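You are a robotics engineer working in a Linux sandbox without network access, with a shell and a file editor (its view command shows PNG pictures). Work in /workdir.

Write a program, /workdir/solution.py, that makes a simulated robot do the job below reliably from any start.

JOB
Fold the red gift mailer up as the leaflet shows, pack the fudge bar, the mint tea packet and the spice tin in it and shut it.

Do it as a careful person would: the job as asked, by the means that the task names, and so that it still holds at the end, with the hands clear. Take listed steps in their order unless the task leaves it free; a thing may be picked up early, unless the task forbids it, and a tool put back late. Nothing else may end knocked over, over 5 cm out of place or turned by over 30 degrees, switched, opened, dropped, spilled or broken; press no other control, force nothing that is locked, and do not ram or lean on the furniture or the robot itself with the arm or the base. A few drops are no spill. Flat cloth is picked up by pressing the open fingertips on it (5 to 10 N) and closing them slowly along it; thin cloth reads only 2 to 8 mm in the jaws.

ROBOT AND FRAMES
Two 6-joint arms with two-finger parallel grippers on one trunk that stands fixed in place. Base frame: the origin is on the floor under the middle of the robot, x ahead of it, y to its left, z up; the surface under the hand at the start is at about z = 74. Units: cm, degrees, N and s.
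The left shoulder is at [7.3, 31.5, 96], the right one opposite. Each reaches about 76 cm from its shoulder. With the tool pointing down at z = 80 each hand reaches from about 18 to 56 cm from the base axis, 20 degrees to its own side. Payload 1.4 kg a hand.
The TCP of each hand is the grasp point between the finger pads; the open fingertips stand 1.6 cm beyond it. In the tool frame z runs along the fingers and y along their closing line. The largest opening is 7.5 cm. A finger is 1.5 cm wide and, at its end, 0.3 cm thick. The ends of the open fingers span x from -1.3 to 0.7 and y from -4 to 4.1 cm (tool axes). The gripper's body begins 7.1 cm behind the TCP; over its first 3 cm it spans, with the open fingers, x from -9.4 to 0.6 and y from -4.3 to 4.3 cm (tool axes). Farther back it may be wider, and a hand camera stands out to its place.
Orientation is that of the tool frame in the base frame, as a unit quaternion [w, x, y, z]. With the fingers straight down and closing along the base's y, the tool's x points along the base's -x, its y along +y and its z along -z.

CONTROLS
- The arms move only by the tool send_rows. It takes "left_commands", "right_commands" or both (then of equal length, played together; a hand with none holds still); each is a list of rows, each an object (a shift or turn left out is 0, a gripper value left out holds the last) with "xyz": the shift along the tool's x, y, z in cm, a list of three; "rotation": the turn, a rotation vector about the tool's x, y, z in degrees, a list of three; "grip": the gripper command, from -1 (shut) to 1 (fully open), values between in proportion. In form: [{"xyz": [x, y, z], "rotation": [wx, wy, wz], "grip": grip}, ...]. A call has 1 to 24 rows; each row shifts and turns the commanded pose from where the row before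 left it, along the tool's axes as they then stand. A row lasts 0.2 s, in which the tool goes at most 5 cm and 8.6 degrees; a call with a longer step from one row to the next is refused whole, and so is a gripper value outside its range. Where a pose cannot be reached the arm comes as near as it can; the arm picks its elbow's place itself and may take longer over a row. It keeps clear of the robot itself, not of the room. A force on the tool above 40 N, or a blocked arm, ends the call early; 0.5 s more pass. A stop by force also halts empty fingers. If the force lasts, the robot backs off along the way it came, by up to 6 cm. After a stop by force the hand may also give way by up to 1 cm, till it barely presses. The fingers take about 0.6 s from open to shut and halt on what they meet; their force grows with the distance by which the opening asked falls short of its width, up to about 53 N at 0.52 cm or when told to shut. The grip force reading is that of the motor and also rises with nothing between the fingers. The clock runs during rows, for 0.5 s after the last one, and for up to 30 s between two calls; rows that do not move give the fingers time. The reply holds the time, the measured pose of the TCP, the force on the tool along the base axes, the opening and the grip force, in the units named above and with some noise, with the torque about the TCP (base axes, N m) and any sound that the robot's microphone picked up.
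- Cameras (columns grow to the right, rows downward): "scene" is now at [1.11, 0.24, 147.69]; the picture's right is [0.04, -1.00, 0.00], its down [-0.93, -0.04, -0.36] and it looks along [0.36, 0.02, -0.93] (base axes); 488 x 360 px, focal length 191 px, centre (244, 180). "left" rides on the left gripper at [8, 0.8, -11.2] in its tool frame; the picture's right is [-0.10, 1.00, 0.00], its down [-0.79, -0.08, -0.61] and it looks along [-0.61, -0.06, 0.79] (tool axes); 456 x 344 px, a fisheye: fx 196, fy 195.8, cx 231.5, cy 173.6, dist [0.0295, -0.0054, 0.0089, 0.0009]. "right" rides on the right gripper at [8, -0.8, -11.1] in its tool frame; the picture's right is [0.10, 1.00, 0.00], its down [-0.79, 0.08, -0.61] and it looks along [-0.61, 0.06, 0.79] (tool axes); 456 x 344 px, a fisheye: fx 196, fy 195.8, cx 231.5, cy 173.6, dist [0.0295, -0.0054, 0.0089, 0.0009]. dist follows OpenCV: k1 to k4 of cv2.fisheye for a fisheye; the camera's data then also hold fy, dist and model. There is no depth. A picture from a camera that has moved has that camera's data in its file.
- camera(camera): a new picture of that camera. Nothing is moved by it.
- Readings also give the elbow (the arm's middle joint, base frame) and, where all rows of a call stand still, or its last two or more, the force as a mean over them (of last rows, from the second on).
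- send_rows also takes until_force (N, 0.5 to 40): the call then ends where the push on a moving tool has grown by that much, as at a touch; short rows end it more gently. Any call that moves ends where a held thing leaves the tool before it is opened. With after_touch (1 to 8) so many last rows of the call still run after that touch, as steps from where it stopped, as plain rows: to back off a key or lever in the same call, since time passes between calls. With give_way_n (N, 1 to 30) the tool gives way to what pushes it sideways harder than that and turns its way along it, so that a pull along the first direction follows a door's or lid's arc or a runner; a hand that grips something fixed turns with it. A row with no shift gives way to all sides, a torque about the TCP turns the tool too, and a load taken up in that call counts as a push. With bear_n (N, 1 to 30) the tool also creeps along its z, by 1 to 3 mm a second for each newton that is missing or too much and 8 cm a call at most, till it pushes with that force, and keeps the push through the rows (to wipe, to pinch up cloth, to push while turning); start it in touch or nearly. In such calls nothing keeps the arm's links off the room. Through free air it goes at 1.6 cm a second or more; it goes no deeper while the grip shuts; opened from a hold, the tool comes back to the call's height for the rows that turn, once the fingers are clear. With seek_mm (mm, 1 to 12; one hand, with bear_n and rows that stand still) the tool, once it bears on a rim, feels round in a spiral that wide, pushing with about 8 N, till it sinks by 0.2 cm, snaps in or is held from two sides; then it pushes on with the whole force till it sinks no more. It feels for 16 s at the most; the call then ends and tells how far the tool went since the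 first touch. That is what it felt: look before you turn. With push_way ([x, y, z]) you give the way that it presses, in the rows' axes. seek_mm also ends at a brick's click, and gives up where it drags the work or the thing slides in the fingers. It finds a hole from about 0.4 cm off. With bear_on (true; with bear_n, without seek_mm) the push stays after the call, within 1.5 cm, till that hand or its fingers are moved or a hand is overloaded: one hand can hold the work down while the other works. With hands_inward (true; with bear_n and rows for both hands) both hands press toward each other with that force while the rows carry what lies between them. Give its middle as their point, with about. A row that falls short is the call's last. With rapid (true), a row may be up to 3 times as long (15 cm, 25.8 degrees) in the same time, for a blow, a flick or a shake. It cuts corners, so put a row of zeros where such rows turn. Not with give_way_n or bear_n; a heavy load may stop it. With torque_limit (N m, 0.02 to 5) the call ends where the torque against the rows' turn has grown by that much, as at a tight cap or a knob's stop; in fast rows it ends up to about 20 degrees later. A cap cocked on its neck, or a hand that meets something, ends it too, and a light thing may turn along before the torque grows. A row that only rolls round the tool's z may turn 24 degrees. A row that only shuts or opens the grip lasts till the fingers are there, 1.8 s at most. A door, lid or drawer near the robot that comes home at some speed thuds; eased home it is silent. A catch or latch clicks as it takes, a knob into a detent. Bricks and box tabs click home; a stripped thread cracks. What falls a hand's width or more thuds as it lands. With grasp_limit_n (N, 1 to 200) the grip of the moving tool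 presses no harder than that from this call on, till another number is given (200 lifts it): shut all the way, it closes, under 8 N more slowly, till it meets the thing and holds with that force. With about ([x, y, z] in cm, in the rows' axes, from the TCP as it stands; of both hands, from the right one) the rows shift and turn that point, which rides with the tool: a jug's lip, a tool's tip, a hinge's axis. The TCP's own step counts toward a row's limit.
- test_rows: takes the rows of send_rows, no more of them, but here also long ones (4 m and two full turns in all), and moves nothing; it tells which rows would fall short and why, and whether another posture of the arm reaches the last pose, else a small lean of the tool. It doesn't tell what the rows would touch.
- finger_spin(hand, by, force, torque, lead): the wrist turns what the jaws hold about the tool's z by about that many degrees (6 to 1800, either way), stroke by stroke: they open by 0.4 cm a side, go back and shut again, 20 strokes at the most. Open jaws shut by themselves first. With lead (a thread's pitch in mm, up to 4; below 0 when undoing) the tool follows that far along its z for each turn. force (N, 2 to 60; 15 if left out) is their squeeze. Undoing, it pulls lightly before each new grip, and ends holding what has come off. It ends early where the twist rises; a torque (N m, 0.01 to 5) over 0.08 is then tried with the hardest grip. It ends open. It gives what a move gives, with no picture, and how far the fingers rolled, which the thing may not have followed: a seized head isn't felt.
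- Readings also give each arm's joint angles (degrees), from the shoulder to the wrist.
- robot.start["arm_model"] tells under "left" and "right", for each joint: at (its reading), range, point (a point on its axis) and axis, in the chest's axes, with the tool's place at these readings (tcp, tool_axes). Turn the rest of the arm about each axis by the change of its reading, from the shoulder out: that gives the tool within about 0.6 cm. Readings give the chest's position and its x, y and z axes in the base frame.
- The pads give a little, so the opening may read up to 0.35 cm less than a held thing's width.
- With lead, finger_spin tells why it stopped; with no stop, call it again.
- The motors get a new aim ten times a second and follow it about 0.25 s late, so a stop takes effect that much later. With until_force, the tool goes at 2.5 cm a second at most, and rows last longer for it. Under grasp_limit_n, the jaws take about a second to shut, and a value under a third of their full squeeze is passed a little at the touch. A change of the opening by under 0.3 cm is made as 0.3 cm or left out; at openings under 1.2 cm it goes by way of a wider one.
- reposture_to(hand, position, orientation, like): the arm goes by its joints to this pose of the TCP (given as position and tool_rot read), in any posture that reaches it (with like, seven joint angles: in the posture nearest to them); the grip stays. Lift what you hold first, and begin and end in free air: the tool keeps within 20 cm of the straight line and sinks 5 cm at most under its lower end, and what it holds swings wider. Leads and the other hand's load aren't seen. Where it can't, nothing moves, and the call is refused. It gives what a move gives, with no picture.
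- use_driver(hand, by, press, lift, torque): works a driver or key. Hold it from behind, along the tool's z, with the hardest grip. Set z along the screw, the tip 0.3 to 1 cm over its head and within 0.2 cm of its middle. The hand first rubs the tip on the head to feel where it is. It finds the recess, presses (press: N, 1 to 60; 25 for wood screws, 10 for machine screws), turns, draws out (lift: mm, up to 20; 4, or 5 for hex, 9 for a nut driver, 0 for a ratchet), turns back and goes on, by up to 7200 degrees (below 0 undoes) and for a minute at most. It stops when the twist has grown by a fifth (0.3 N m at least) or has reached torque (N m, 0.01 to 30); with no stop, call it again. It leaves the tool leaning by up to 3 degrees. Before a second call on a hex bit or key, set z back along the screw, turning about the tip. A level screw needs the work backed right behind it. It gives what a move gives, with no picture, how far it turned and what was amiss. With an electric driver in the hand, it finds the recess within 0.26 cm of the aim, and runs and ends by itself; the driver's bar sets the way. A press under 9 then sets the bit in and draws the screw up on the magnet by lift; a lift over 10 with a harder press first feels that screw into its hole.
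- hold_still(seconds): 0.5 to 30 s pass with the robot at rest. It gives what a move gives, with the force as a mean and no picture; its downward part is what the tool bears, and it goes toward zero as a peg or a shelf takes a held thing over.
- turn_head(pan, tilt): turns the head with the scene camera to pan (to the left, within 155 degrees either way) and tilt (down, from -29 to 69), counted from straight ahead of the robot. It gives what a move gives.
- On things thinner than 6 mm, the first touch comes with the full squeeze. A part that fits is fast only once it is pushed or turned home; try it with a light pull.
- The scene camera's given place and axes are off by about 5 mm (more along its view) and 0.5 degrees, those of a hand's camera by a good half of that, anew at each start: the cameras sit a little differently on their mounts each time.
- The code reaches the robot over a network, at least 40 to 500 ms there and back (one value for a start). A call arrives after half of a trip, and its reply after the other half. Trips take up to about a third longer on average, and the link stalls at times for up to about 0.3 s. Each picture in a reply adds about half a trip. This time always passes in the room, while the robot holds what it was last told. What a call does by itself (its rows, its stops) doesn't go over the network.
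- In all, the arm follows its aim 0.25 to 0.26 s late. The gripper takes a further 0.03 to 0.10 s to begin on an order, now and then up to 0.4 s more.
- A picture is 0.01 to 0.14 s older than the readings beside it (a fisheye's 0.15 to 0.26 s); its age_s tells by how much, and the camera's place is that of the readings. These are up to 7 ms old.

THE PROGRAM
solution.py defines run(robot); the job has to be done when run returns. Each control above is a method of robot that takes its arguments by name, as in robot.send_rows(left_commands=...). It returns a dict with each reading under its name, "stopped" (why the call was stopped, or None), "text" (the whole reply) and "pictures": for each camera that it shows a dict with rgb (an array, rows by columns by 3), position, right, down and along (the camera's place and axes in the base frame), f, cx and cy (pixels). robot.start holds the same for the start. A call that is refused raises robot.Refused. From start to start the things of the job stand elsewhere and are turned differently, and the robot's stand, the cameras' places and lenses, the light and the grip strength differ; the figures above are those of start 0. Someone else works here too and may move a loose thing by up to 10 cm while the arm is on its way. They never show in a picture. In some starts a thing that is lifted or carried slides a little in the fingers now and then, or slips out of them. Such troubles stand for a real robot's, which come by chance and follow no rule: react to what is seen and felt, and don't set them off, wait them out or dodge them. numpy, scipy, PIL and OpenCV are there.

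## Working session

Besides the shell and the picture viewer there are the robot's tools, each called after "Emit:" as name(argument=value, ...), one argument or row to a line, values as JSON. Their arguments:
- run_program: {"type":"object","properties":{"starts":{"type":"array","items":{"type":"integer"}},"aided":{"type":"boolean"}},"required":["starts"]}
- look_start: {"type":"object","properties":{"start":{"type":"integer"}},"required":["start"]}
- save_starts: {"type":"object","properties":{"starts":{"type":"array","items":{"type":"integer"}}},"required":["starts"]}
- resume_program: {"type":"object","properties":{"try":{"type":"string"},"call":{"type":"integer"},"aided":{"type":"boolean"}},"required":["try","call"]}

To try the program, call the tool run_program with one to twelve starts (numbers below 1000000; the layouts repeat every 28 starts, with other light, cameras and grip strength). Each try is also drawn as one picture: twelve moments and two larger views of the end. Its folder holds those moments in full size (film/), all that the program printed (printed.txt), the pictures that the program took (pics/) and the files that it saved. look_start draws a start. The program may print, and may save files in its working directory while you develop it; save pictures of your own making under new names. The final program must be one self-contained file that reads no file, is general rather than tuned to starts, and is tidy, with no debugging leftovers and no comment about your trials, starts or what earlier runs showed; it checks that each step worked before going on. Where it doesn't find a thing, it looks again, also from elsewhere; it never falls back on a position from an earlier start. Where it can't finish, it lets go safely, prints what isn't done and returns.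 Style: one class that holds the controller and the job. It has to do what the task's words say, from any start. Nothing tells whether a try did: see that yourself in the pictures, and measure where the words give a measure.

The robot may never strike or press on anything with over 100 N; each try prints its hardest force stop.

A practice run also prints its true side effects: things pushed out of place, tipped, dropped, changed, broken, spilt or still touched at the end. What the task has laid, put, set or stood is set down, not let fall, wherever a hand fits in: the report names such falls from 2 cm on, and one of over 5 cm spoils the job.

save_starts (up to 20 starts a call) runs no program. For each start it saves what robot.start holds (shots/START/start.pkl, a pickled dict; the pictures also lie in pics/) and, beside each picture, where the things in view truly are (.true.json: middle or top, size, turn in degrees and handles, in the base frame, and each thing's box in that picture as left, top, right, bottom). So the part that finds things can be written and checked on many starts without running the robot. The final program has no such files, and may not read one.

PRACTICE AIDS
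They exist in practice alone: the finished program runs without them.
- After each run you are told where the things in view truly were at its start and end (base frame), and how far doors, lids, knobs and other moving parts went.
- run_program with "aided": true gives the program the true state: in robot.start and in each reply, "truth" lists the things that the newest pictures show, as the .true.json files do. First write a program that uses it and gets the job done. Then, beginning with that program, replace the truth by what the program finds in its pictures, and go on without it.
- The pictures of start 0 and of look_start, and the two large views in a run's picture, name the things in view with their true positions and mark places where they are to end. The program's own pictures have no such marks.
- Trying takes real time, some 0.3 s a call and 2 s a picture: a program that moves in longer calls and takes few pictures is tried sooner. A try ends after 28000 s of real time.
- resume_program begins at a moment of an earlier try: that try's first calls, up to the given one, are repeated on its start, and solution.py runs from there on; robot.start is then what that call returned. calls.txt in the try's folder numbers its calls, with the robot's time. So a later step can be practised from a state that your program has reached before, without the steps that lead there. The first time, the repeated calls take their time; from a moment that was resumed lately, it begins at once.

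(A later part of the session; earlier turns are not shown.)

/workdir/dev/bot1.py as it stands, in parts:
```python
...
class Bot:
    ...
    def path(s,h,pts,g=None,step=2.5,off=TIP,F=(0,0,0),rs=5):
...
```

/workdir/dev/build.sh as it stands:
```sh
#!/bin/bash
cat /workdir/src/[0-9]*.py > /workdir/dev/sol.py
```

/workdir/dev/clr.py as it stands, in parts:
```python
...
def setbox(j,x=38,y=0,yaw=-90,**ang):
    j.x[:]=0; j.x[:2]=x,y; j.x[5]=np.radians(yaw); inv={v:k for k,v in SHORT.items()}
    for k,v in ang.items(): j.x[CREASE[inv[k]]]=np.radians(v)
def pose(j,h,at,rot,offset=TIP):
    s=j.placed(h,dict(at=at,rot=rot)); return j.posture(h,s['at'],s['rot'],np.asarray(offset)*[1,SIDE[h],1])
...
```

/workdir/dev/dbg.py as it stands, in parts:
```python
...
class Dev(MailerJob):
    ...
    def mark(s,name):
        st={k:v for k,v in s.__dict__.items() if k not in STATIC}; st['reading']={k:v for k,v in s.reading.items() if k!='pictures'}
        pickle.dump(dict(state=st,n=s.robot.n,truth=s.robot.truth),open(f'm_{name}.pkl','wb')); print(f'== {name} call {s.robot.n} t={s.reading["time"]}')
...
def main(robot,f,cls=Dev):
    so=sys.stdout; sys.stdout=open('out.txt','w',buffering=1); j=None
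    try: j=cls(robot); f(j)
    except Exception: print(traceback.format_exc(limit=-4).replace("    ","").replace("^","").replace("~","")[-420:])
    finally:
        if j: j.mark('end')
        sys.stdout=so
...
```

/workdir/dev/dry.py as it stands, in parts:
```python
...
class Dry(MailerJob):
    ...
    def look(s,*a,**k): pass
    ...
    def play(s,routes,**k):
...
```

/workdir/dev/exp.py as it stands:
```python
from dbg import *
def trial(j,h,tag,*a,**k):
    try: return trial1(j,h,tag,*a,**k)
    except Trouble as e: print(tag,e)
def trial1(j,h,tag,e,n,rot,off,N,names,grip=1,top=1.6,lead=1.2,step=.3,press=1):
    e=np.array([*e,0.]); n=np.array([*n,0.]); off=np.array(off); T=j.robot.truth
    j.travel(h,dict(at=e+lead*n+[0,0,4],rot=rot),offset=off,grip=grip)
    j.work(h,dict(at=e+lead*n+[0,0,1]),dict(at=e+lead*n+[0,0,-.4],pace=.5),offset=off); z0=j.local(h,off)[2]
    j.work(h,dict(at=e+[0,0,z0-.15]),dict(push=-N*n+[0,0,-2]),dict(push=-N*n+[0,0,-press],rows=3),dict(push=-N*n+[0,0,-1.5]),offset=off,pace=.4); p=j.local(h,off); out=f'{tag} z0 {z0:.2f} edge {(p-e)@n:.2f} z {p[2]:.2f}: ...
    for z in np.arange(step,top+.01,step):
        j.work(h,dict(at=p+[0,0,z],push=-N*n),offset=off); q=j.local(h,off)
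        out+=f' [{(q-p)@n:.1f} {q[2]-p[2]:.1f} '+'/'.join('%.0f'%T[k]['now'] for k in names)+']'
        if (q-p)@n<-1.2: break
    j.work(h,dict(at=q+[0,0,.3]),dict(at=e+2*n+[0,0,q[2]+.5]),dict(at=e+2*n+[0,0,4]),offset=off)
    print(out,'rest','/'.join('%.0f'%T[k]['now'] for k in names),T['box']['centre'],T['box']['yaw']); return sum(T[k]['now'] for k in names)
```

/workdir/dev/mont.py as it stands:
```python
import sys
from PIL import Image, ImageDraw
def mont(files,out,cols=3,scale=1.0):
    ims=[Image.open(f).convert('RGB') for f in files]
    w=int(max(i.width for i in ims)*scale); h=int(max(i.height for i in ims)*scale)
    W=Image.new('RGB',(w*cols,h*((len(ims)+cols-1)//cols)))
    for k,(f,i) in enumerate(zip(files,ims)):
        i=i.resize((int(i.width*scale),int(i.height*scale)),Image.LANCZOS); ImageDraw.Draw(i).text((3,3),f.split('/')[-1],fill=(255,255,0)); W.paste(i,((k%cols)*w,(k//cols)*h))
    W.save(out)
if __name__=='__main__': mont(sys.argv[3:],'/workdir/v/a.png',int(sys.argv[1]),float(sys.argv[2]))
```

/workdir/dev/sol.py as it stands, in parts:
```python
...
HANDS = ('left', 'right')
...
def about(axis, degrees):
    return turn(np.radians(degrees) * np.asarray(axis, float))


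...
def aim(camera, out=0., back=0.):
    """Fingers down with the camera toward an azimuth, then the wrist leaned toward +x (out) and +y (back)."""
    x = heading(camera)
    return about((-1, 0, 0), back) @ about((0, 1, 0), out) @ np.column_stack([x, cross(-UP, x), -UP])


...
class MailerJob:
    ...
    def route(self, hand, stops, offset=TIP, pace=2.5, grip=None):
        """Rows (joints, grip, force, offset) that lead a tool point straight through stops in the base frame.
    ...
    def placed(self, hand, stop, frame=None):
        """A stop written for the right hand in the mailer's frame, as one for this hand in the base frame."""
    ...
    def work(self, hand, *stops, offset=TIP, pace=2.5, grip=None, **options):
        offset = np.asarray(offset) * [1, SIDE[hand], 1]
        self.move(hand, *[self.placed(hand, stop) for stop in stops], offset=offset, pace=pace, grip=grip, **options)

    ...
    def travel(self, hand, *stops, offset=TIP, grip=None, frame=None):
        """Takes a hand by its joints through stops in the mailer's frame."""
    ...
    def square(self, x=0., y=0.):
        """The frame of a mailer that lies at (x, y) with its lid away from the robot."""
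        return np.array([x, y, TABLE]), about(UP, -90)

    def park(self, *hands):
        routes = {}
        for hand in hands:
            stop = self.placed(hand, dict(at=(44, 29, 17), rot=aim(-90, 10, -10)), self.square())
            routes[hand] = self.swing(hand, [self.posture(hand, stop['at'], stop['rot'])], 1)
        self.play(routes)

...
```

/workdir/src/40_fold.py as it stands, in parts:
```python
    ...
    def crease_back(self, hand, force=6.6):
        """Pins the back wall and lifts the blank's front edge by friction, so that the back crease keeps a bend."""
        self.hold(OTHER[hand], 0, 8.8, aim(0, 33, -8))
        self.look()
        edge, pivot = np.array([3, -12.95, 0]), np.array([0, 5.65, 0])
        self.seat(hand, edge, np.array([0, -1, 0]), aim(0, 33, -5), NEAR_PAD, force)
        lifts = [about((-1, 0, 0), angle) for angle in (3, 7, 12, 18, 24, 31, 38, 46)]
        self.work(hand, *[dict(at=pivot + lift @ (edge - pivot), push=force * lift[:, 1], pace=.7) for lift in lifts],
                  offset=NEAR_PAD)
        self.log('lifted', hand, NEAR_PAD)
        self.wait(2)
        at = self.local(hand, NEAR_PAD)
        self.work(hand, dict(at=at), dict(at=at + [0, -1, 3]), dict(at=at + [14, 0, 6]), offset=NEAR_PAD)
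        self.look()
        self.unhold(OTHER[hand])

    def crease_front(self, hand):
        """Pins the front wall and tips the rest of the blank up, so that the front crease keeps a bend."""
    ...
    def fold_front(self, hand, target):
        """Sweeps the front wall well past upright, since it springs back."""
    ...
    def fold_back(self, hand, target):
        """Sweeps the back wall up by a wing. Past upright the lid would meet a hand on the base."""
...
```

```bash
cd /workdir; cat > solution.py <<'EOF'
import sys; sys.path.insert(0,'/workdir/dev')
from exp import *
def job(j):
    j.look(); rot=aim(0,5); goal=j.square(38.3,1.6)
    for h in HANDS:
        j.travel(h,dict(at=(20.5,7,6),rot=rot),grip=-1); j.work(h,dict(at=(20.5,7,.8)),dict(at=(20.5,7,0),pace=.4),dict(push=(0,0,-4),rows=2))
    j.play({h:j.route(h,[j.placed(h,dict(at=(20.5,5.5,0),push=(0,-1,-4),rot=rot,pace=.5,rows=20),goal)]) for h in HANDS})
    j.play({h:j.route(h,[j.placed(h,dict(at=(20.5,7,1)),goal),j.placed(h,dict(at=(20.5,7,9)),goal)]) for h in HANDS}); j.park(*HANDS)
    j.look(); j.mark('placed')
    j.crease_back('right'); j.look(); j.mark('a')
    j.crease_front('right'); j.look(); j.mark('b')
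    j.fold_front('right',134); j.mark('c')
    j.fold_back('right',100); j.mark('d')
    j.fold_back('right',135); j.look(); j.mark('e')
def run(robot): main(robot,job)
EOF
sed -i 's/self.hold(OTHER\[hand\], 0, 8.8, aim(0, 33, -8))/self.hold(OTHER[hand], 1, 8.5, aim(-45, 18, -14))/' src/40_fold.py; bash dev/build.sh
cat > /tmp/c.py <<'EOF'
import sys; sys.path.insert(0,'/workdir/dev')
from dry import *
j=Dry(); P=(38.5,1.6,-90); setbox(j,*P); j.crease_back('right')
setbox(j,*P,back=15); j.ignore=('rw','lid','flap'); j.crease_front('right')
setbox(j,*P,back=12,front=8); j.fold_front('right',134)
setbox(j,*P,back=12,front=80); j.fold_back('right',100)
setbox(j,*P,back=55,front=80); j.fold_back('right',135)
EOF
python3 /tmp/c.py | grep -v '^[lr+]* [0-9]*: $'
```

```text
  -- hold 18
r+l 14: CMD rail/f- 1.3@13-13; CMD fore/f- 1.9@13-13; CMD wrist/f- 2.0@13-13
  -- seated
r+l 25: CMD rail/f- 1.0@0-2; CMD fore/f- 1.6@0-24; CMD wrist/f- 1.6@0-24; CMD fore/rail 2.0@14-14; CMD motor/f- 2.0@0-0
  -- lifted
r+l 10: CMD fore/f- 1.8@0-0; CMD wrist/f- 1.8@0-0
  -- hold 21Traceback (most recent call last):
  File "/tmp/c.py", line 4, in <module>
    setbox(j,*P,back=15); j.ignore=('rw','lid','flap'); j.crease_front('right')
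                                                        ~~~~~~~~~~~~~~^^^^^^^^^
  File "/workdir/dev/sol.py", line 789, in crease_front
    self.hook_wing(hand)
    ~~~~~~~~~~~~~~^^^^^^
  File "/workdir/dev/sol.py", line 759, in hook_wing
    self.travel(hand, dict(at=behind + [6, -1, 3], rot=stop['rot']), offset=FAR_PAD, grip=1)
    ~~~~~~~~~~~^^^^^^^^^^^^^^^^^^^^^^^^^^^^^^^^^^^^^^^^^^^^^^^^^^^^^^^^^^^^^^^^^^^^^^^^^^^^^
  File "/workdir/dev/sol.py", line 660, in travel
    raise Trouble(f"the {hand} hand cannot reach {np.round(stop['at']).tolist()}")
sol.Trouble: the right hand cannot reach [62.0, -15.0, 80.0]
```

```bash
cd /workdir; cat > /tmp/c.py <<'EOF'
import sys; sys.path.insert(0,'/workdir/dev')
from dry import *
j=Dry(); setbox(j,40,0,-90)
def maxy(x,z,rot,off):
    best=None
    for y in np.arange(0,35,.5):
        if pose(j,'right',(x,y,z),rot,off) is not None: best=y
    return best
for name,rot in (('0,40,5',aim(0,40,5)),('0,40,0',aim(0,40,0)),('0,40,-10',aim(0,40,-10)),('yaw-20',about(UP,-19.7)@aim(0,40,5)),('yaw-30',about(UP,-30)@aim(0,40,5)),('0,20,5',aim(0,20,5)),('0,0,0',aim(0,0,0)),('-90,55',aim(-90,55)),('-90,55,-20',aim(-90,55,-20))):
    print(name,[(x,z,maxy(x,z,rot,FAR_PAD)) for x,z in((9.6,0),(9.6,4),(9.6,10),(16,4))])
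EOF
python3 /tmp/c.py
```

```text
0,40,5 [(9.6, 0, np.float64(20.0)), (9.6, 4, np.float64(20.0)), (9.6, 10, np.float64(18.5)), (16, 4, np.float64(20.0))]
0,40,0 [(9.6, 0, np.float64(22.5)), (9.6, 4, np.float64(22.0)), (9.6, 10, np.float64(21.0)), (16, 4, np.float64(22.5))]
0,40,-10 [(9.6, 0, np.float64(26.5)), (9.6, 4, np.float64(26.0)), (9.6, 10, np.float64(25.0)), (16, 4, np.float64(26.5))]
yaw-20 [(9.6, 0, np.float64(24.5)), (9.6, 4, np.float64(24.0)), (9.6, 10, np.float64(23.0)), (16, 4, np.float64(25.0))]
yaw-30 [(9.6, 0, np.float64(26.0)), (9.6, 4, np.float64(26.0)), (9.6, 10, np.float64(24.5)), (16, 4, np.float64(26.5))]
0,20,5 [(9.6, 0, np.float64(17.5)), (9.6, 4, np.float64(17.0)), (9.6, 10, np.float64(15.5)), (16, 4, np.float64(18.5))]
0,0,0 [(9.6, 0, np.float64(16.0)), (9.6, 4, np.float64(15.5)), (9.6, 10, np.float64(14.0)), (16, 4, np.float64(18.5))]
-90,55 [(9.6, 0, np.float64(14.5)), (9.6, 4, np.float64(14.5)), (9.6, 10, np.float64(14.0)), (16, 4, np.float64(14.0))]
-90,55,-20 [(9.6, 0, np.float64(22.0)), (9.6, 4, np.float64(21.5)), (9.6, 10, np.float64(21.0)), (16, 4, np.float64(21.5))]
```

```bash
cd /workdir; ls; wc -l src/*.py dev/*.py; cat solution.py; cat res.sh last.sh dev/build.sh
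```

```text
dev
geo.py
last.sh
pics
res.sh
runs
shots
solution.py
src
start0
v
   155 src/00_head.py
   175 src/10_arm.py
   299 src/20_see.py
    73 src/30_start.py
   133 src/40_fold.py
    45 dev/bot0.py
    98 dev/bot1.py
    55 dev/c1.py
     6 dev/c2.py
    39 dev/c3.py
    41 dev/c4.py
    54 dev/clr.py
    79 dev/dbg.py
    44 dev/dry.py
    15 dev/exp.py
    24 dev/f1.py
    15 dev/h1.py
    15 dev/h2.py
    38 dev/kin.py
    10 dev/mont.py
    16 dev/r1.py
   835 dev/sol.py
     7 dev/t1.py
    13 dev/t2.py
    24 dev/t3.py
    16 dev/tr.py
    22 dev/vis0.py
  2346 total
import sys; sys.path.insert(0,'/workdir/dev')
from exp import *
def job(j):
    j.look(); rot=aim(0,5); goal=j.square(38.3,1.6)
    for h in HANDS:
        j.travel(h,dict(at=(20.5,7,6),rot=rot),grip=-1); j.work(h,dict(at=(20.5,7,.8)),dict(at=(20.5,7,0),pace=.4),dict(push=(0,0,-4),rows=2))
    j.play({h:j.route(h,[j.placed(h,dict(at=(20.5,5.5,0),push=(0,-1,-4),rot=rot,pace=.5,rows=20),goal)]) for h in HANDS})
    j.play({h:j.route(h,[j.placed(h,dict(at=(20.5,7,1)),goal),j.placed(h,dict(at=(20.5,7,9)),goal)]) for h in HANDS}); j.park(*HANDS)
    j.look(); j.mark('placed')
    j.crease_back('right'); j.look(); j.mark('a')
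    j.crease_front('right'); j.look(); j.mark('b')
    j.fold_front('right',134); j.mark('c')
    j.fold_back('right',100); j.mark('d')
    j.fold_back('right',135); j.look(); j.mark('e')
def run(robot): main(robot,job)
#!/bin/bash
# usage: res.sh run mark : choose the state for resume_program
cp /workdir/runs/$1/m_$2.pkl /workdir/dev/resume.pkl; python3 -c "
import pickle; print('$1 call',pickle.load(open('/workdir/dev/resume.pkl','rb'))['n'])"
#!/bin/bash
# usage: last.sh [cols scale [glob]] : prints out.txt of all runs of the newest call
n=$(ls /workdir/runs | tail -1 | cut -c1-3)
for d in /workdir/runs/${n}_*; do cd $d; echo "# $(basename $d)"; cut -c1-${W:-220} out.txt | tail -${T:-70}; grep -A30 Traceback printed.txt; done
[ -n "$1" ] && python3 /workdir/dev/mont.py $1 $2 ${3:-p[0-9]*.png}
#!/bin/bash
cat /workdir/src/[0-9]*.py > /workdir/dev/sol.py
```

```bash
cd /workdir; cat src/00_head.py src/10_arm.py
```

```text
"""Folds the red gift mailer, packs the three treats in it and shuts it.

Lengths are in cm, forces in N and angles in degrees (joints in radians). The mailer's frame has its
origin under the middle of the base, x to the right and y toward the lid. Moves are written for the
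right hand and mirrored for the left one.
"""
import cv2
import numpy as np
from scipy.ndimage import gaussian_filter1d, map_coordinates
from scipy.spatial.transform import Rotation

HANDS = ('left', 'right')
SIDE = {'left': -1, 'right': 1}
OTHER = {'left': 'right', 'right': 'left'}
TABLE = 74.0
CARD = 0.3
UP = np.array([0., 0., 1.])

# The six moving joints: servo stiffness (N cm / rad), friction band, sag, backlash and give under load.
JOINTS = [0, 1, 3, 4, 5, 6]
STIFFNESS = np.array([8000, 8000, 8000, 1050, 1050, 1050.])
FRICTION = np.radians([0.32, 0.46, 0.36, 0.45, 0.62, 0.5])
LOAD_FRICTION = 0.13
SAG = np.radians([0, -0.1, -0.25, 0.1, 0, 0])
BACKLASH = np.radians([0.16, 0.06, 0.03, 0.04, 0.08, 0.05])
GIVE = np.radians([0.05, 0.04, 0.08, 0.5, 0.5, 0.5]) / 100
TIP = np.array([-0.05, 0, 1.6])
NOSE = np.array([0.4, 0, 1.5])
NEAR_PAD = np.array([0.2, 3.75, 1.55])
FAR_PAD = np.array([0.6, -3.75, 1.55])

# Panels: name -> (parent, a point of the crease, its axis, outline on the flat blank).
def _mirrored(points):
    return [(-x, y) for x, y in reversed(points)]


def _whole(half):
    return half + _mirrored(half)


PANELS = {
    'base': (None, None, None, _whole([(9.33, -5.65), (9.33, 5.65)])),
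    'front': ('base', (0, -5.65), (-1, 0), _whole([(.4, -12.03), (.87, -12.45), (1, -12.95), (9, -12.95), (9, -5.65)])),
    'back': ('base', (0, 5.65), (1, 0), _whole([(9, 5.65), (9, 12.95)])),
    'lid': ('back', (0, 12.95), (1, 0), _whole([(8.19, 12.95), (8.19, 23.91)])),
    'flap': ('lid', (0, 23.91), (1, 0), _whole([(7.48, 23.91), (7.48, 28.4), (7.27, 29.3), (6.8, 29.95), (6.15, 30.42),
                                               (5.3, 30.58)])),
}
_EAR = [(9, 5.85), (13.7, 5.85), (14.05, 6.2), (14.05, 11.08), (11.6, 12.52), (9, 12.7)]
for _hand, _s in SIDE.items():
    for _name, _parent, _x, _outline in (
            ('front ear', 'front', 9, [(x, -y) for x, y in reversed(_EAR)]),
            ('back ear', 'back', 9, _EAR),
            ('wing', 'lid', 8.19, [(8.19, 13.15), (10, 13.63), (11.75, 14.88), (13.3, 16.55), (14.34, 17.95),
                                   (14.34, 21.18), (8.19, 23.38)]),
            ('outer', 'base', 9.33, [(9.33, -5.76), (16.63, -5.76), (16.63, 5.76), (9.33, 5.76)]),
            ('top', _hand + ' outer', 16.63, [(16.63, -5.35), (17.31, -5.33), (17.31, 5.33), (16.63, 5.35)]),
            ('inner', _hand + ' top', 17.31, [(17.31, -5.33), (24.2, -5.05), (24.2, 5.05), (17.31, 5.33)])):
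        PANELS[f'{_hand} {_name}'] = (_parent, (_s * _x, 0), (0, -_s), _outline if _s > 0 else _mirrored(_outline))
NAMES = list(PANELS)

# Edges of an open finger that its own camera sees against the table (tool frame, the finger at +y).
FINGER_EDGES = [[(0.7, 4.01, 1.2), (0.7, 4.4, -1.0)], [(0.7, 4.76, -2.0), (0.7, 5.89, -4.7)],
                [(-0.2, 3.75, 1.56), (-0.7, 3.75, 1.31)], [(-1.37, 3.75, 0.6), (-3.17, 3.75, -2.2)]]

# Layout of the estimate: mailer pose, crease angles, and the errors of the arms and the cameras.
POSE = slice(0, 6)
CREASE = {name: 5 + i for i, name in enumerate(NAMES) if i}
OFFSET = {'left': slice(22, 28), 'right': slice(28, 34)}
MOUNT = {'left': slice(34, 40), 'right': slice(40, 46), 'scene': slice(46, 52)}
LENS = {'left': 52, 'right': 53, 'scene': 54}
SIZE = 55


class Trouble(Exception):
    """A step can't go on as planned."""


def unit(v):
    v = np.asarray(v, float)
    return v / (np.linalg.norm(v, axis=-1, keepdims=True) + 1e-12)


def cross(a, b):
    return np.stack([a[..., 1] * b[..., 2] - a[..., 2] * b[..., 1], a[..., 2] * b[..., 0] - a[..., 0] * b[..., 2],
                     a[..., 0] * b[..., 1] - a[..., 1] * b[..., 0]], -1)


def turn(v):
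    """Rotation matrix of a rotation vector in radians."""
    return cv2.Rodrigues(np.asarray(v, float))[0]


def turn_of(matrix):
    return Rotation.from_matrix(matrix).as_rotvec()


def about(axis, degrees):
    return turn(np.radians(degrees) * np.asarray(axis, float))


def heading(degrees):
    return np.array([np.cos(np.radians(degrees)), np.sin(np.radians(degrees)), 0.])


def aim(camera, out=0., back=0.):
    """Fingers down with the camera toward an azimuth, then the wrist leaned toward +x (out) and +y (back)."""
    x = heading(camera)
    return about((-1, 0, 0), back) @ about((0, 1, 0), out) @ np.column_stack([x, cross(-UP, x), -UP])


def bent(panel, point, **angles):
    """Place and axes of a point of the flat blank's right half, with creases folded by some degrees."""
    name = panel if panel in PANELS else 'right ' + panel.replace('_', ' ')
    point, axes = np.asarray(point, float), np.eye(3)
    while name != 'base':
        parent, pivot, axis, _ = PANELS[name]
        rot = about([*axis, 0], angles.get(name.replace('right ', '').replace(' ', '_'), 0))
        pivot = np.array([*pivot, CARD / 2])
        point, axes, name = pivot + rot @ (point - pivot), rot @ axes, parent
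    return point, axes


def sample(image, pixels):
    return map_coordinates(image, [pixels[..., 1], pixels[..., 0]], order=1, mode='nearest')


class MailerJob:
    def __init__(self, robot):
        self.robot = robot
        self.reading = robot.start
        chest = np.array(robot.start['chest position'], float)
        self.arms = {}
        for hand in HANDS:
            model = robot.start['arm_model'][hand]
            self.arms[hand] = dict(
                at=np.radians(model['at'])[JOINTS], limits=np.radians(model['range'])[JOINTS],
                points=np.array(model['point'])[JOINTS] + chest, axes=unit(np.array(model['axis'])[JOINTS]),
                tcp=np.array(model['tcp']) + chest, tool=Rotation.from_matrix(np.array(model['tool_axes']).T).as_matrix())
        self.x = np.zeros(SIZE)
        spread = np.zeros(SIZE)
        spread[:22] = 1e-3
        for hand in HANDS:
            spread[OFFSET[hand]] = np.radians([.6, .5, .5, 2, 2, 2])
            spread[MOUNT[hand]] = [.3] * 3 + [.007] * 3
        spread[MOUNT['scene']] = [.6] * 3 + [.01] * 3
        spread[list(LENS.values())] = .005
        self.cov = np.diag(spread ** 2)
        self.drift = {hand: np.zeros(6) for hand in HANDS}
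        self.last_way = {hand: np.zeros(6) for hand in HANDS}
        self.commanded, self.goal, self.force, self.pinned = {}, {}, {}, {}
        for hand in HANDS:
            self.settle(hand)
        self.build_model()

    # ---------------------------------------------------------------- arms

    def chain(self, hand, q):
        """Tool position and axes, and the joints' points and axes, at joint angles q."""
        arm = self.arms[hand]
        rot, shift, points, axes = np.eye(3), np.zeros(3), np.empty((6, 3)), np.empty((6, 3))
        for i in range(6):
            points[i], axes[i] = rot @ arm['points'][i] + shift, rot @ arm['axes'][i]
            rot = rot @ turn(arm['axes'][i] * (q[i] - arm['at'][i]))
            shift = points[i] - rot @ arm['points'][i]
        return rot @ arm['tcp'] + shift, rot @ arm['tool'], points, axes

    def solve(self, hand, position, rot, q):
        """Joint angles near q for a tool pose, and how far they miss it."""
        limits = self.arms[hand]['limits']
        for _ in range(40):
            p, r, points, axes = self.chain(hand, q)
            miss = np.r_[position - p, 20 * turn_of(rot @ r.T)]
            if np.abs(miss).max() < 3e-3:
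                break
            jac = np.hstack([cross(axes, p - points), 20 * axes])
            step = np.linalg.solve(jac @ jac.T + .5 * np.eye(6), jac @ miss)
            q = np.clip(q + step * min(1, .4 / np.abs(step).max()), limits[:, 0] + .01, limits[:, 1] - .01)
        return q, np.abs(miss).max()

    def read_pose(self, hand):
        w, x, y, z = self.reading[hand + '_tool_rot']
        return np.array(self.reading[hand + '_position'], float), Rotation.from_quat([x, y, z, w]).as_matrix()

    def read_joints(self, hand):
        return self.solve(hand, *self.read_pose(hand), np.radians(self.reading[hand + '_joint angles'])[JOINTS])[0]

    def weight(self, hand, q):
        """The torque of the arm's own weight on its joints."""
        p, rot, points, axes = self.chain(hand, q)
        masses = [(points[1:3].mean(0), 14, 1), (points[2:4].mean(0), 10, 2), (points[3:5].mean(0), 4, 3),
                  (p + rot @ [-3, 0, -12], 10, 5)]
        return sum((np.arange(6) <= last) * cross(axes, at - points)[:, 2] * -weight for at, weight, last in masses)

    def bend(self, hand, q):
        """What backlash and the arm's own weight add to the joint angles that the motors read."""
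        return GIVE * (self.weight(hand, q) - [0, 780, 440, 37, 0, 0]) - BACKLASH * self.last_way[hand]

    def joint_error(self, hand, q):
        return self.x[OFFSET[hand]] + self.drift[hand] + self.bend(hand, q)

    def joints(self, hand):
        q = self.read_joints(hand)
        return q + self.joint_error(hand, q)

    def point(self, hand, offset=TIP):
        """Where a point of the tool truly is."""
        p, rot = self.chain(hand, self.joints(hand))[:2]
        return p + rot @ offset

    def settle(self, hand):
        """Takes the place where the hand is as the start of its next move."""
        self.commanded[hand] = self.read_pose(hand)
        self.goal[hand] = self.joints(hand)
        self.force[hand] = np.zeros(3)

    def route(self, hand, stops, offset=TIP, pace=2.5, grip=None):
        """Rows (joints, grip, force, offset) that lead a tool point straight through stops in the base frame.

        A stop may give: at (the point's place), rot, grip, push (force on the surroundings), pace (cm a row), rows.
        """
        q, force, rows = self.goal[hand], self.force[hand], []
        p, rot = self.chain(hand, q)[:2]
        p = p + rot @ offset
        for stop in stops:
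            p1, rot1 = np.asarray(stop.get('at', p), float), stop.get('rot', rot)
            force1, swing = np.asarray(stop.get('push', (0, 0, 0)), float), turn_of(rot.T @ rot1)
            length = max(np.linalg.norm(p1 - p) / stop.get('pace', pace), np.degrees(np.linalg.norm(swing)) / 5)
            count = max(stop.get('rows', 1), int(np.ceil(length + np.linalg.norm(force1 - force) / 5 - .05)))
            for t in np.arange(1, count + 1) / count:
                r = rot @ turn(swing * t)
                q, miss = self.solve(hand, p + (p1 - p) * t - r @ offset, r, q)
                if miss > .5:
                    raise Trouble(f'the {hand} hand cannot reach {np.round(p1).tolist()}')
                rows.append((q, stop.get('grip', grip), force + (force1 - force) * t, offset))
            p, rot, force = p1, rot1, force1
        return rows

    def command(self, hand, q, force, offset):
        """The pose to ask for, so that the arm stands at q and exerts a force despite its errors and softness."""
        self.last_way[hand] = np.clip(self.last_way[hand] + (q - self.goal[hand]) / np.radians(.15), -1, 1)
        self.goal[hand], self.force[hand] = q, force
        p, rot, points, axes = self.chain(hand, q)
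        torque = cross(axes, p + rot @ offset - points) @ force
        friction = FRICTION + LOAD_FRICTION * np.abs(self.weight(hand, q) - torque) / STIFFNESS
        q = q - self.joint_error(hand, q) + SAG + friction * self.last_way[hand] + torque * (1 / STIFFNESS + GIVE)
        limits = self.arms[hand]['limits']
        return self.chain(hand, np.clip(q, limits[:, 0] + .01, limits[:, 1] - .01))[:2]

    def play(self, routes, **options):
        """Runs routes of one or both hands in step."""
        poses, last = {hand: [] for hand in routes}, dict(self.commanded)
        for i in range(max(len(rows) for rows in routes.values())):
            steps, length = {}, 0
            for hand, rows in routes.items():
                q, grip, force, offset = rows[min(i, len(rows) - 1)]
                p, rot = self.command(hand, q, force, offset)
                steps[hand] = p - last[hand][0], turn_of(last[hand][1].T @ rot), grip
                length = max(length, np.linalg.norm(steps[hand][0]) / 4.9, np.degrees(np.linalg.norm(steps[hand][1])) / 8.4)
            for hand, (shift, swing, grip) in steps.items():
                p, rot = last[hand]
                poses[hand] += [(p + shift * t, rot @ turn(swing * t), grip) for t in np.linspace(0, 1, int(length) + 2)[1:]]
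                last[hand] = poses[hand][-1][:2]
        self.send(poses, **options)

    def send(self, poses, **options):
        total = max(len(rows) for rows in poses.values())
        for first in range(0, total, 24):
            commands = {}
            for hand, rows in poses.items():
                commands[hand + '_commands'] = []
                for i in range(first, min(total, first + 24)):
                    p, rot, grip = rows[min(i, len(rows) - 1)]
                    p0, rot0 = self.commanded[hand]
                    row = {'xyz': (rot0.T @ (p - p0)).tolist(), 'rotation': np.degrees(turn_of(rot0.T @ rot)).tolist()}
                    if grip is not None:
                        row['grip'] = float(grip)
                    commands[hand + '_commands'].append(row)
                    self.commanded[hand] = p, rot
            self.reading = self.robot.send_rows(**commands, **options)
            short = [key for key in self.reading if 'out of reach' in key]
            if self.reading['stopped'] or short:
                for hand in poses:
                    self.settle(hand)
                raise Trouble(self.reading['stopped'] or f'{short[0]}: {self.reading[short[0]]}')

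    def move(self, hand, *stops, offset=TIP, pace=2.5, grip=None, **options):
        """Moves one hand. If the other one pins the mailer, it takes up most of the sideways push."""
        routes, other = {hand: self.route(hand, stops, offset, pace, grip)}, OTHER[hand]
        if other in self.pinned:
            press, point = self.pinned[other]
            routes[other] = [(self.goal[other], None, press - np.clip(.7 * row[2], -4, 4) * [1, 1, 0], point)
                             for row in routes[hand]]
        self.play(routes, **options)

    def set_grip(self, hand, grip, **options):
        self.send({hand: [self.commanded[hand] + (grip,)]}, **options)

    def posture(self, hand, at, rot, offset=TIP):
        """Joint angles for a tool pose with the elbow up, or None."""
        p = np.asarray(at, float) - rot @ offset
        wrist = p + rot @ [-4.4, 0, -17] - self.arms[hand]['points'][0]
        for roll in (0, 1.3, -1.3):
            q, miss = self.solve(hand, p, rot, np.array([np.arctan2(wrist[1], wrist[0]), .5, 1.4, .9, 1.57, roll]))
            if miss < .05 and q[2] > .55:
                return q
        return None

    def swing(self, hand, goals, grip=None):
        """Rows that take the arm by its joints through postures, in free air."""
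        q, rows = self.goal[hand], []
        for goal in goals:
            poses = [self.chain(hand, q + (goal - q) * t)[:2] for t in np.linspace(0, 1, 6)]
            length = max(max(np.linalg.norm(b[0] - a[0]) / 3.8, np.degrees(np.linalg.norm(turn_of(a[1].T @ b[1]))) / 7)
                         for a, b in zip(poses, poses[1:]))
            count = int(5 * length) + 1
            rows += [(q + (goal - q) * t, grip, np.zeros(3), TIP) for t in np.arange(1, count + 1) / count]
            q = goal
        return rows

    def hand_hulls(self, width):
        """Corner points of the convex parts of a hand in its tool frame."""
        w = width / 2
        finger = np.array([(.8, 0, 1.6), (-.9, 0, 1.6), (.8, .35, 1.6), (-.9, .35, 1.6), (1, .9, -1.3), (-3.4, .9, -1.3),
                           (1.2, 2.4, -5), (1.2, 2.4, -7.2), (1.2, 0, -7.2), (-9.4, 0, -7.2), (-9.4, 2.4, -7.2)]) + [0, w, 0]
        blocks = [((-9.4, 1.2), (-4.3, 4.3), (-10.1, -6.4)), ((-7.6, -1.2), (-3.2, 3.2), (-22, -10)),
                  ((-1.2, 10.3), (-2.4, 2.4), (-15, -10.5))]
        return [finger, finger * [1, -1, 1]] + [np.array([(x, y, z) for x in xs for y in ys for z in zs], float)
                                                for xs, ys, zs in blocks]
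```

```bash
cd /workdir; cat src/30_start.py src/40_fold.py
```

```text
    # ---------------------------------------------------------------- moves in the mailer's frame

    def placed(self, hand, stop, frame=None):
        """A stop written for the right hand in the mailer's frame, as one for this hand in the base frame."""
        origin, axes = frame or self.frame()
        axes, stop = axes * [SIDE[hand], 1, 1], dict(stop)
        if 'at' in stop:
            stop['at'] = origin + axes @ np.asarray(stop['at'], float)
        if 'rot' in stop:
            stop['rot'] = axes @ stop['rot'] * [1, SIDE[hand], 1]
        if 'push' in stop:
            stop['push'] = axes @ np.asarray(stop['push'], float)
        return stop

    def work(self, hand, *stops, offset=TIP, pace=2.5, grip=None, **options):
        offset = np.asarray(offset) * [1, SIDE[hand], 1]
        self.move(hand, *[self.placed(hand, stop) for stop in stops], offset=offset, pace=pace, grip=grip, **options)

    def local(self, hand, offset=TIP):
        """Where a tool point is in the mailer's frame, mirrored for the left hand."""
        origin, axes = self.frame()
        return (self.point(hand, np.asarray(offset) * [1, SIDE[hand], 1]) - origin) @ axes * [SIDE[hand], 1, 1]

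    def travel(self, hand, *stops, offset=TIP, grip=None, frame=None):
        """Takes a hand by its joints through stops in the mailer's frame."""
        goals = []
        for stop in stops:
            stop = self.placed(hand, stop, frame)
            goals.append(self.posture(hand, stop['at'], stop['rot'], np.asarray(offset) * [1, SIDE[hand], 1]))
            if goals[-1] is None:
                raise Trouble(f"the {hand} hand cannot reach {np.round(stop['at']).tolist()}")
        self.play({hand: self.swing(hand, goals, grip)})

    def square(self, x=0., y=0.):
        """The frame of a mailer that lies at (x, y) with its lid away from the robot."""
        return np.array([x, y, TABLE]), about(UP, -90)

    def park(self, *hands):
        routes = {}
        for hand in hands:
            stop = self.placed(hand, dict(at=(44, 29, 17), rot=aim(-90, 10, -10)), self.square())
            routes[hand] = self.swing(hand, [self.posture(hand, stop['at'], stop['rot'])], 1)
        self.play(routes)

    # ---------------------------------------------------------------- finding the blank

    def find_blank(self):
        self.park(*HANDS)
        self.reading = self.robot.turn_head(pan=0, tilt=60)
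        view = self.shoot('scene')
        self.x[:2] = 42, 0
        self.x = self.search(view, range(0, 360, 4))
        self.doubt(3)
        self.accept([view], self.fit([view]))
        return view

    def calibrate(self, scene):
        """Learns the errors of the arms and the cameras from pictures of the flat blank."""
        origin, axes = self.frame()
        middle = origin + axes @ [0, 5, 0]
        frame = self.square(np.clip(middle[0] - 4, 35, 41), np.clip(middle[1], -8, 8))
        views = [scene]
        for hand in HANDS:
            for at, rot in (((8, 6, 10), aim(0, 40, -20)), ((2, 2, 12), aim(0, 15)), ((3, 8, 10), aim(-90, 0, -15)),
                            ((9, 4, 8), aim(-60, 10, 5)), ((8, 4, 9), aim(-150, 25))):
                self.travel(hand, dict(at=at, rot=rot), frame=frame)
                self.send({hand: [self.commanded[hand] + (None,)]})
                views.append(self.shoot(hand))
            self.park(hand)
        result = self.fit(views, (14, 12, 10, 8, 6, 5, 4, 3, 3, 2, 2, 1.5, 1.5, 1.5), fingers=True)
        self.accept(views, result)
        return views, result


    # ---------------------------------------------------------------- holding and lifting panels

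    def hold(self, hand, x, y, rot, grip=-1, force=21., above=8.):
        """Pins the mailer to the table with the fingertips, no harder than the soft arm can bear."""
        self.travel(hand, dict(at=(x, y, above), rot=rot), offset=NOSE, grip=grip)
        p, tool, points, axes = self.chain(hand, self.goal[hand])
        levers = cross(axes, p + tool @ NOSE - above * UP - points)
        force = min(force, 11.3 / np.linalg.norm(levers.T @ (levers[:, 2] * (1 / STIFFNESS + GIVE))))
        self.work(hand, dict(at=(x, y, 1.2)), dict(at=(x, y, .3), pace=.5), dict(push=(0, 0, -force)), offset=NOSE)
        self.pinned[hand] = -force * UP, NOSE
        self.log(f'hold {force:.0f}', hand, NOSE)

    def unhold(self, hand, above=8.):
        self.pinned.pop(hand, None)
        x, y, _ = self.local(hand, NOSE)
        self.work(hand, dict(at=(x, y, .5)), dict(at=(x, y, above)), offset=NOSE)

    def wait(self, seconds):
        self.reading = self.robot.hold_still(seconds=seconds)

    def seat(self, hand, edge, outward, rot, offset, force):
        """Sets a fingertip on the table and presses it on a flat panel's edge, to lift that by friction."""
        start = edge + .9 * outward
        self.travel(hand, dict(at=start + [0, 0, 5], rot=rot), offset=offset, grip=1)
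        self.work(hand, dict(at=start + [0, 0, .8]), dict(at=start, pace=.4), dict(push=(0, 0, -5), rows=2),
                  dict(at=edge, push=-3 * outward - 4 * UP, rows=3), dict(push=-force * outward - 6 * UP, rows=3),
                  dict(push=-force * outward, rows=2), offset=offset)
        self.log('seated', hand, offset)

    def hook_stop(self, edge, axes, side, moment, reach, depth, tilt):
        """Where a finger goes to bear on the far edge of a panel that turns about x: on its pad, or, steeper, its tip.

        side is 1 for a panel behind its crease and -1 for one in front, reach its length and tilt the pad's lean.
        """
        along = side * axes[:, 1]
        slope = np.degrees(np.arctan2(along[2], side * along[1])) % 360
        if 85 - tilt < slope < 300:
            return dict(at=edge - depth * along, push=moment / (reach - depth) * axes[:, 2], pace=1.2)
        down, rise = np.array([0, -side * np.tan(np.radians(tilt)), -1]), np.radians(tilt + 10)
        force = moment / reach / np.sin(np.radians(slope) + rise)
        return dict(at=edge + down * np.clip(edge[2] - .1, 0, depth), pace=1,
                    push=min(force, 7) * np.array([0, -side * np.cos(rise), np.sin(rise)]))

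    # ---------------------------------------------------------------- front and back walls

    def wing_stop(self, back, load=1., tip=0., moment=22.):
        """The stop that holds the back wall at an angle by the root of a wing, with the base tipped forward."""
        edge, axes = bent('lid', (9.6, 23.05, 0), back=back, lid=self.angle('lid') + 9 * load)
        pivot, tipped = np.array([0, -5.65, 0]), about((1, 0, 0), tip)
        stop = self.hook_stop(pivot + tipped @ (edge - pivot), tipped @ axes, 1, moment * load, 17.4, 2, 5)
        return dict(stop, rot=aim(0, 40, 5))

    def hook_wing(self, hand):
        stop = self.wing_stop(self.angle('back'), 0)
        behind = stop['at'] + [.8, 2, 0]
        self.travel(hand, dict(at=behind + [6, -1, 3], rot=stop['rot']), offset=FAR_PAD, grip=1)
        self.work(hand, dict(at=behind, pace=1.2), stop, offset=FAR_PAD)

    def leave_wing(self, hand, stops):
        """Lets the lid back along some stops, and draws the hand off to the side."""
        stops = [dict(stop, push=(0, 0, 0), pace=2) for stop in stops]
        last = stops[-1]['at']
        self.work(hand, *stops, dict(at=last + [1, 1.5, 0]), dict(at=last + [9, 1.5, 3]), offset=FAR_PAD)

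    def crease_back(self, hand, force=6.6):
        """Pins the back wall and lifts the blank's front edge by friction, so that the back crease keeps a bend."""
        self.hold(OTHER[hand], 1, 8.5, aim(-45, 18, -14))
        self.look()
        edge, pivot = np.array([3, -12.95, 0]), np.array([0, 5.65, 0])
        self.seat(hand, edge, np.array([0, -1, 0]), aim(0, 33, -5), NEAR_PAD, force)
        lifts = [about((-1, 0, 0), angle) for angle in (3, 7, 12, 18, 24, 31, 38, 46)]
        self.work(hand, *[dict(at=pivot + lift @ (edge - pivot), push=force * lift[:, 1], pace=.7) for lift in lifts],
                  offset=NEAR_PAD)
        self.log('lifted', hand, NEAR_PAD)
        self.wait(2)
        at = self.local(hand, NEAR_PAD)
        self.work(hand, dict(at=at), dict(at=at + [0, -1, 3]), dict(at=at + [14, 0, 6]), offset=NEAR_PAD)
        self.look()
        self.unhold(OTHER[hand])

    def crease_front(self, hand):
        """Pins the front wall and tips the rest of the blank up, so that the front crease keeps a bend."""
        self.hold(OTHER[hand], 0, -7.8, aim(0, 25))
        self.look()
        back = self.angle('back')
        self.hook_wing(hand)
        self.work(hand, self.wing_stop(back + 8, .5), *[self.wing_stop(back + 16, 1, tip, 16) for tip in range(0, 46, 9)],
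                  offset=FAR_PAD)
        self.log('tipped', hand, FAR_PAD)
        self.wait(2)
        self.leave_wing(hand, [self.wing_stop(back, 0, tip) for tip in (40, 25, 10, 0)])
        self.log('down', hand, FAR_PAD)
        self.unhold(OTHER[hand])

    def front_stop(self, angle, moment=22.):
        edge, axes = bent('front', (4, -12.95, 0), front=angle)
        return self.hook_stop(edge, axes, -1, moment, 7.3, 1.7, 12)

    def fold_front(self, hand, target):
        """Sweeps the front wall well past upright, since it springs back."""
        self.hold(OTHER[hand], 4, 3.6, aim(0, 35, 8))
        self.look()
        start = self.angle('front')
        first = self.front_stop(start)['at']
        self.travel(hand, dict(at=first + [0, -1.8, 6], rot=aim(0, 25, -12)), offset=NEAR_PAD, grip=1)
        self.work(hand, dict(at=first + [0, -1.8, 0], pace=1), dict(at=first, pace=.6),
                  *[self.front_stop(angle) for angle in np.linspace(start + 5, target, 14)], offset=NEAR_PAD)
        self.log('over', hand, NEAR_PAD)
        self.wait(8)
        self.log('held', hand, NEAR_PAD)
        stops = [self.front_stop(angle, 0) for angle in np.linspace(target, 55, 6)]
        self.work(hand, *stops, dict(at=stops[-1]['at'] + [3, -1, 7]), dict(at=(20, -10, 14)), offset=NEAR_PAD)
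        self.look()
        self.unhold(OTHER[hand], 10)

    def fold_back(self, hand, target):
        """Sweeps the back wall up by a wing. Past upright the lid would meet a hand on the base."""
        if target < 105:
            self.hold(OTHER[hand], 4, -1.5, aim(0, 35), above=10)
        else:
            self.hold(OTHER[hand], 20.6, 0, aim(-90), grip=.2, force=26)
        self.look()
        start = self.angle('back')
        self.hook_wing(hand)
        self.work(hand, self.wing_stop(start + 6, .5), *[self.wing_stop(angle) for angle in np.linspace(start + 14, target, 10)],
                  offset=FAR_PAD)
        self.log('over', hand, FAR_PAD)
        self.wait(8 if target > 105 else 3)
        self.look()
        self.leave_wing(hand, [self.wing_stop(angle, 0) for angle in np.linspace(target, .5 * target, 6)])
        self.look()
        self.unhold(OTHER[hand], 10)
```

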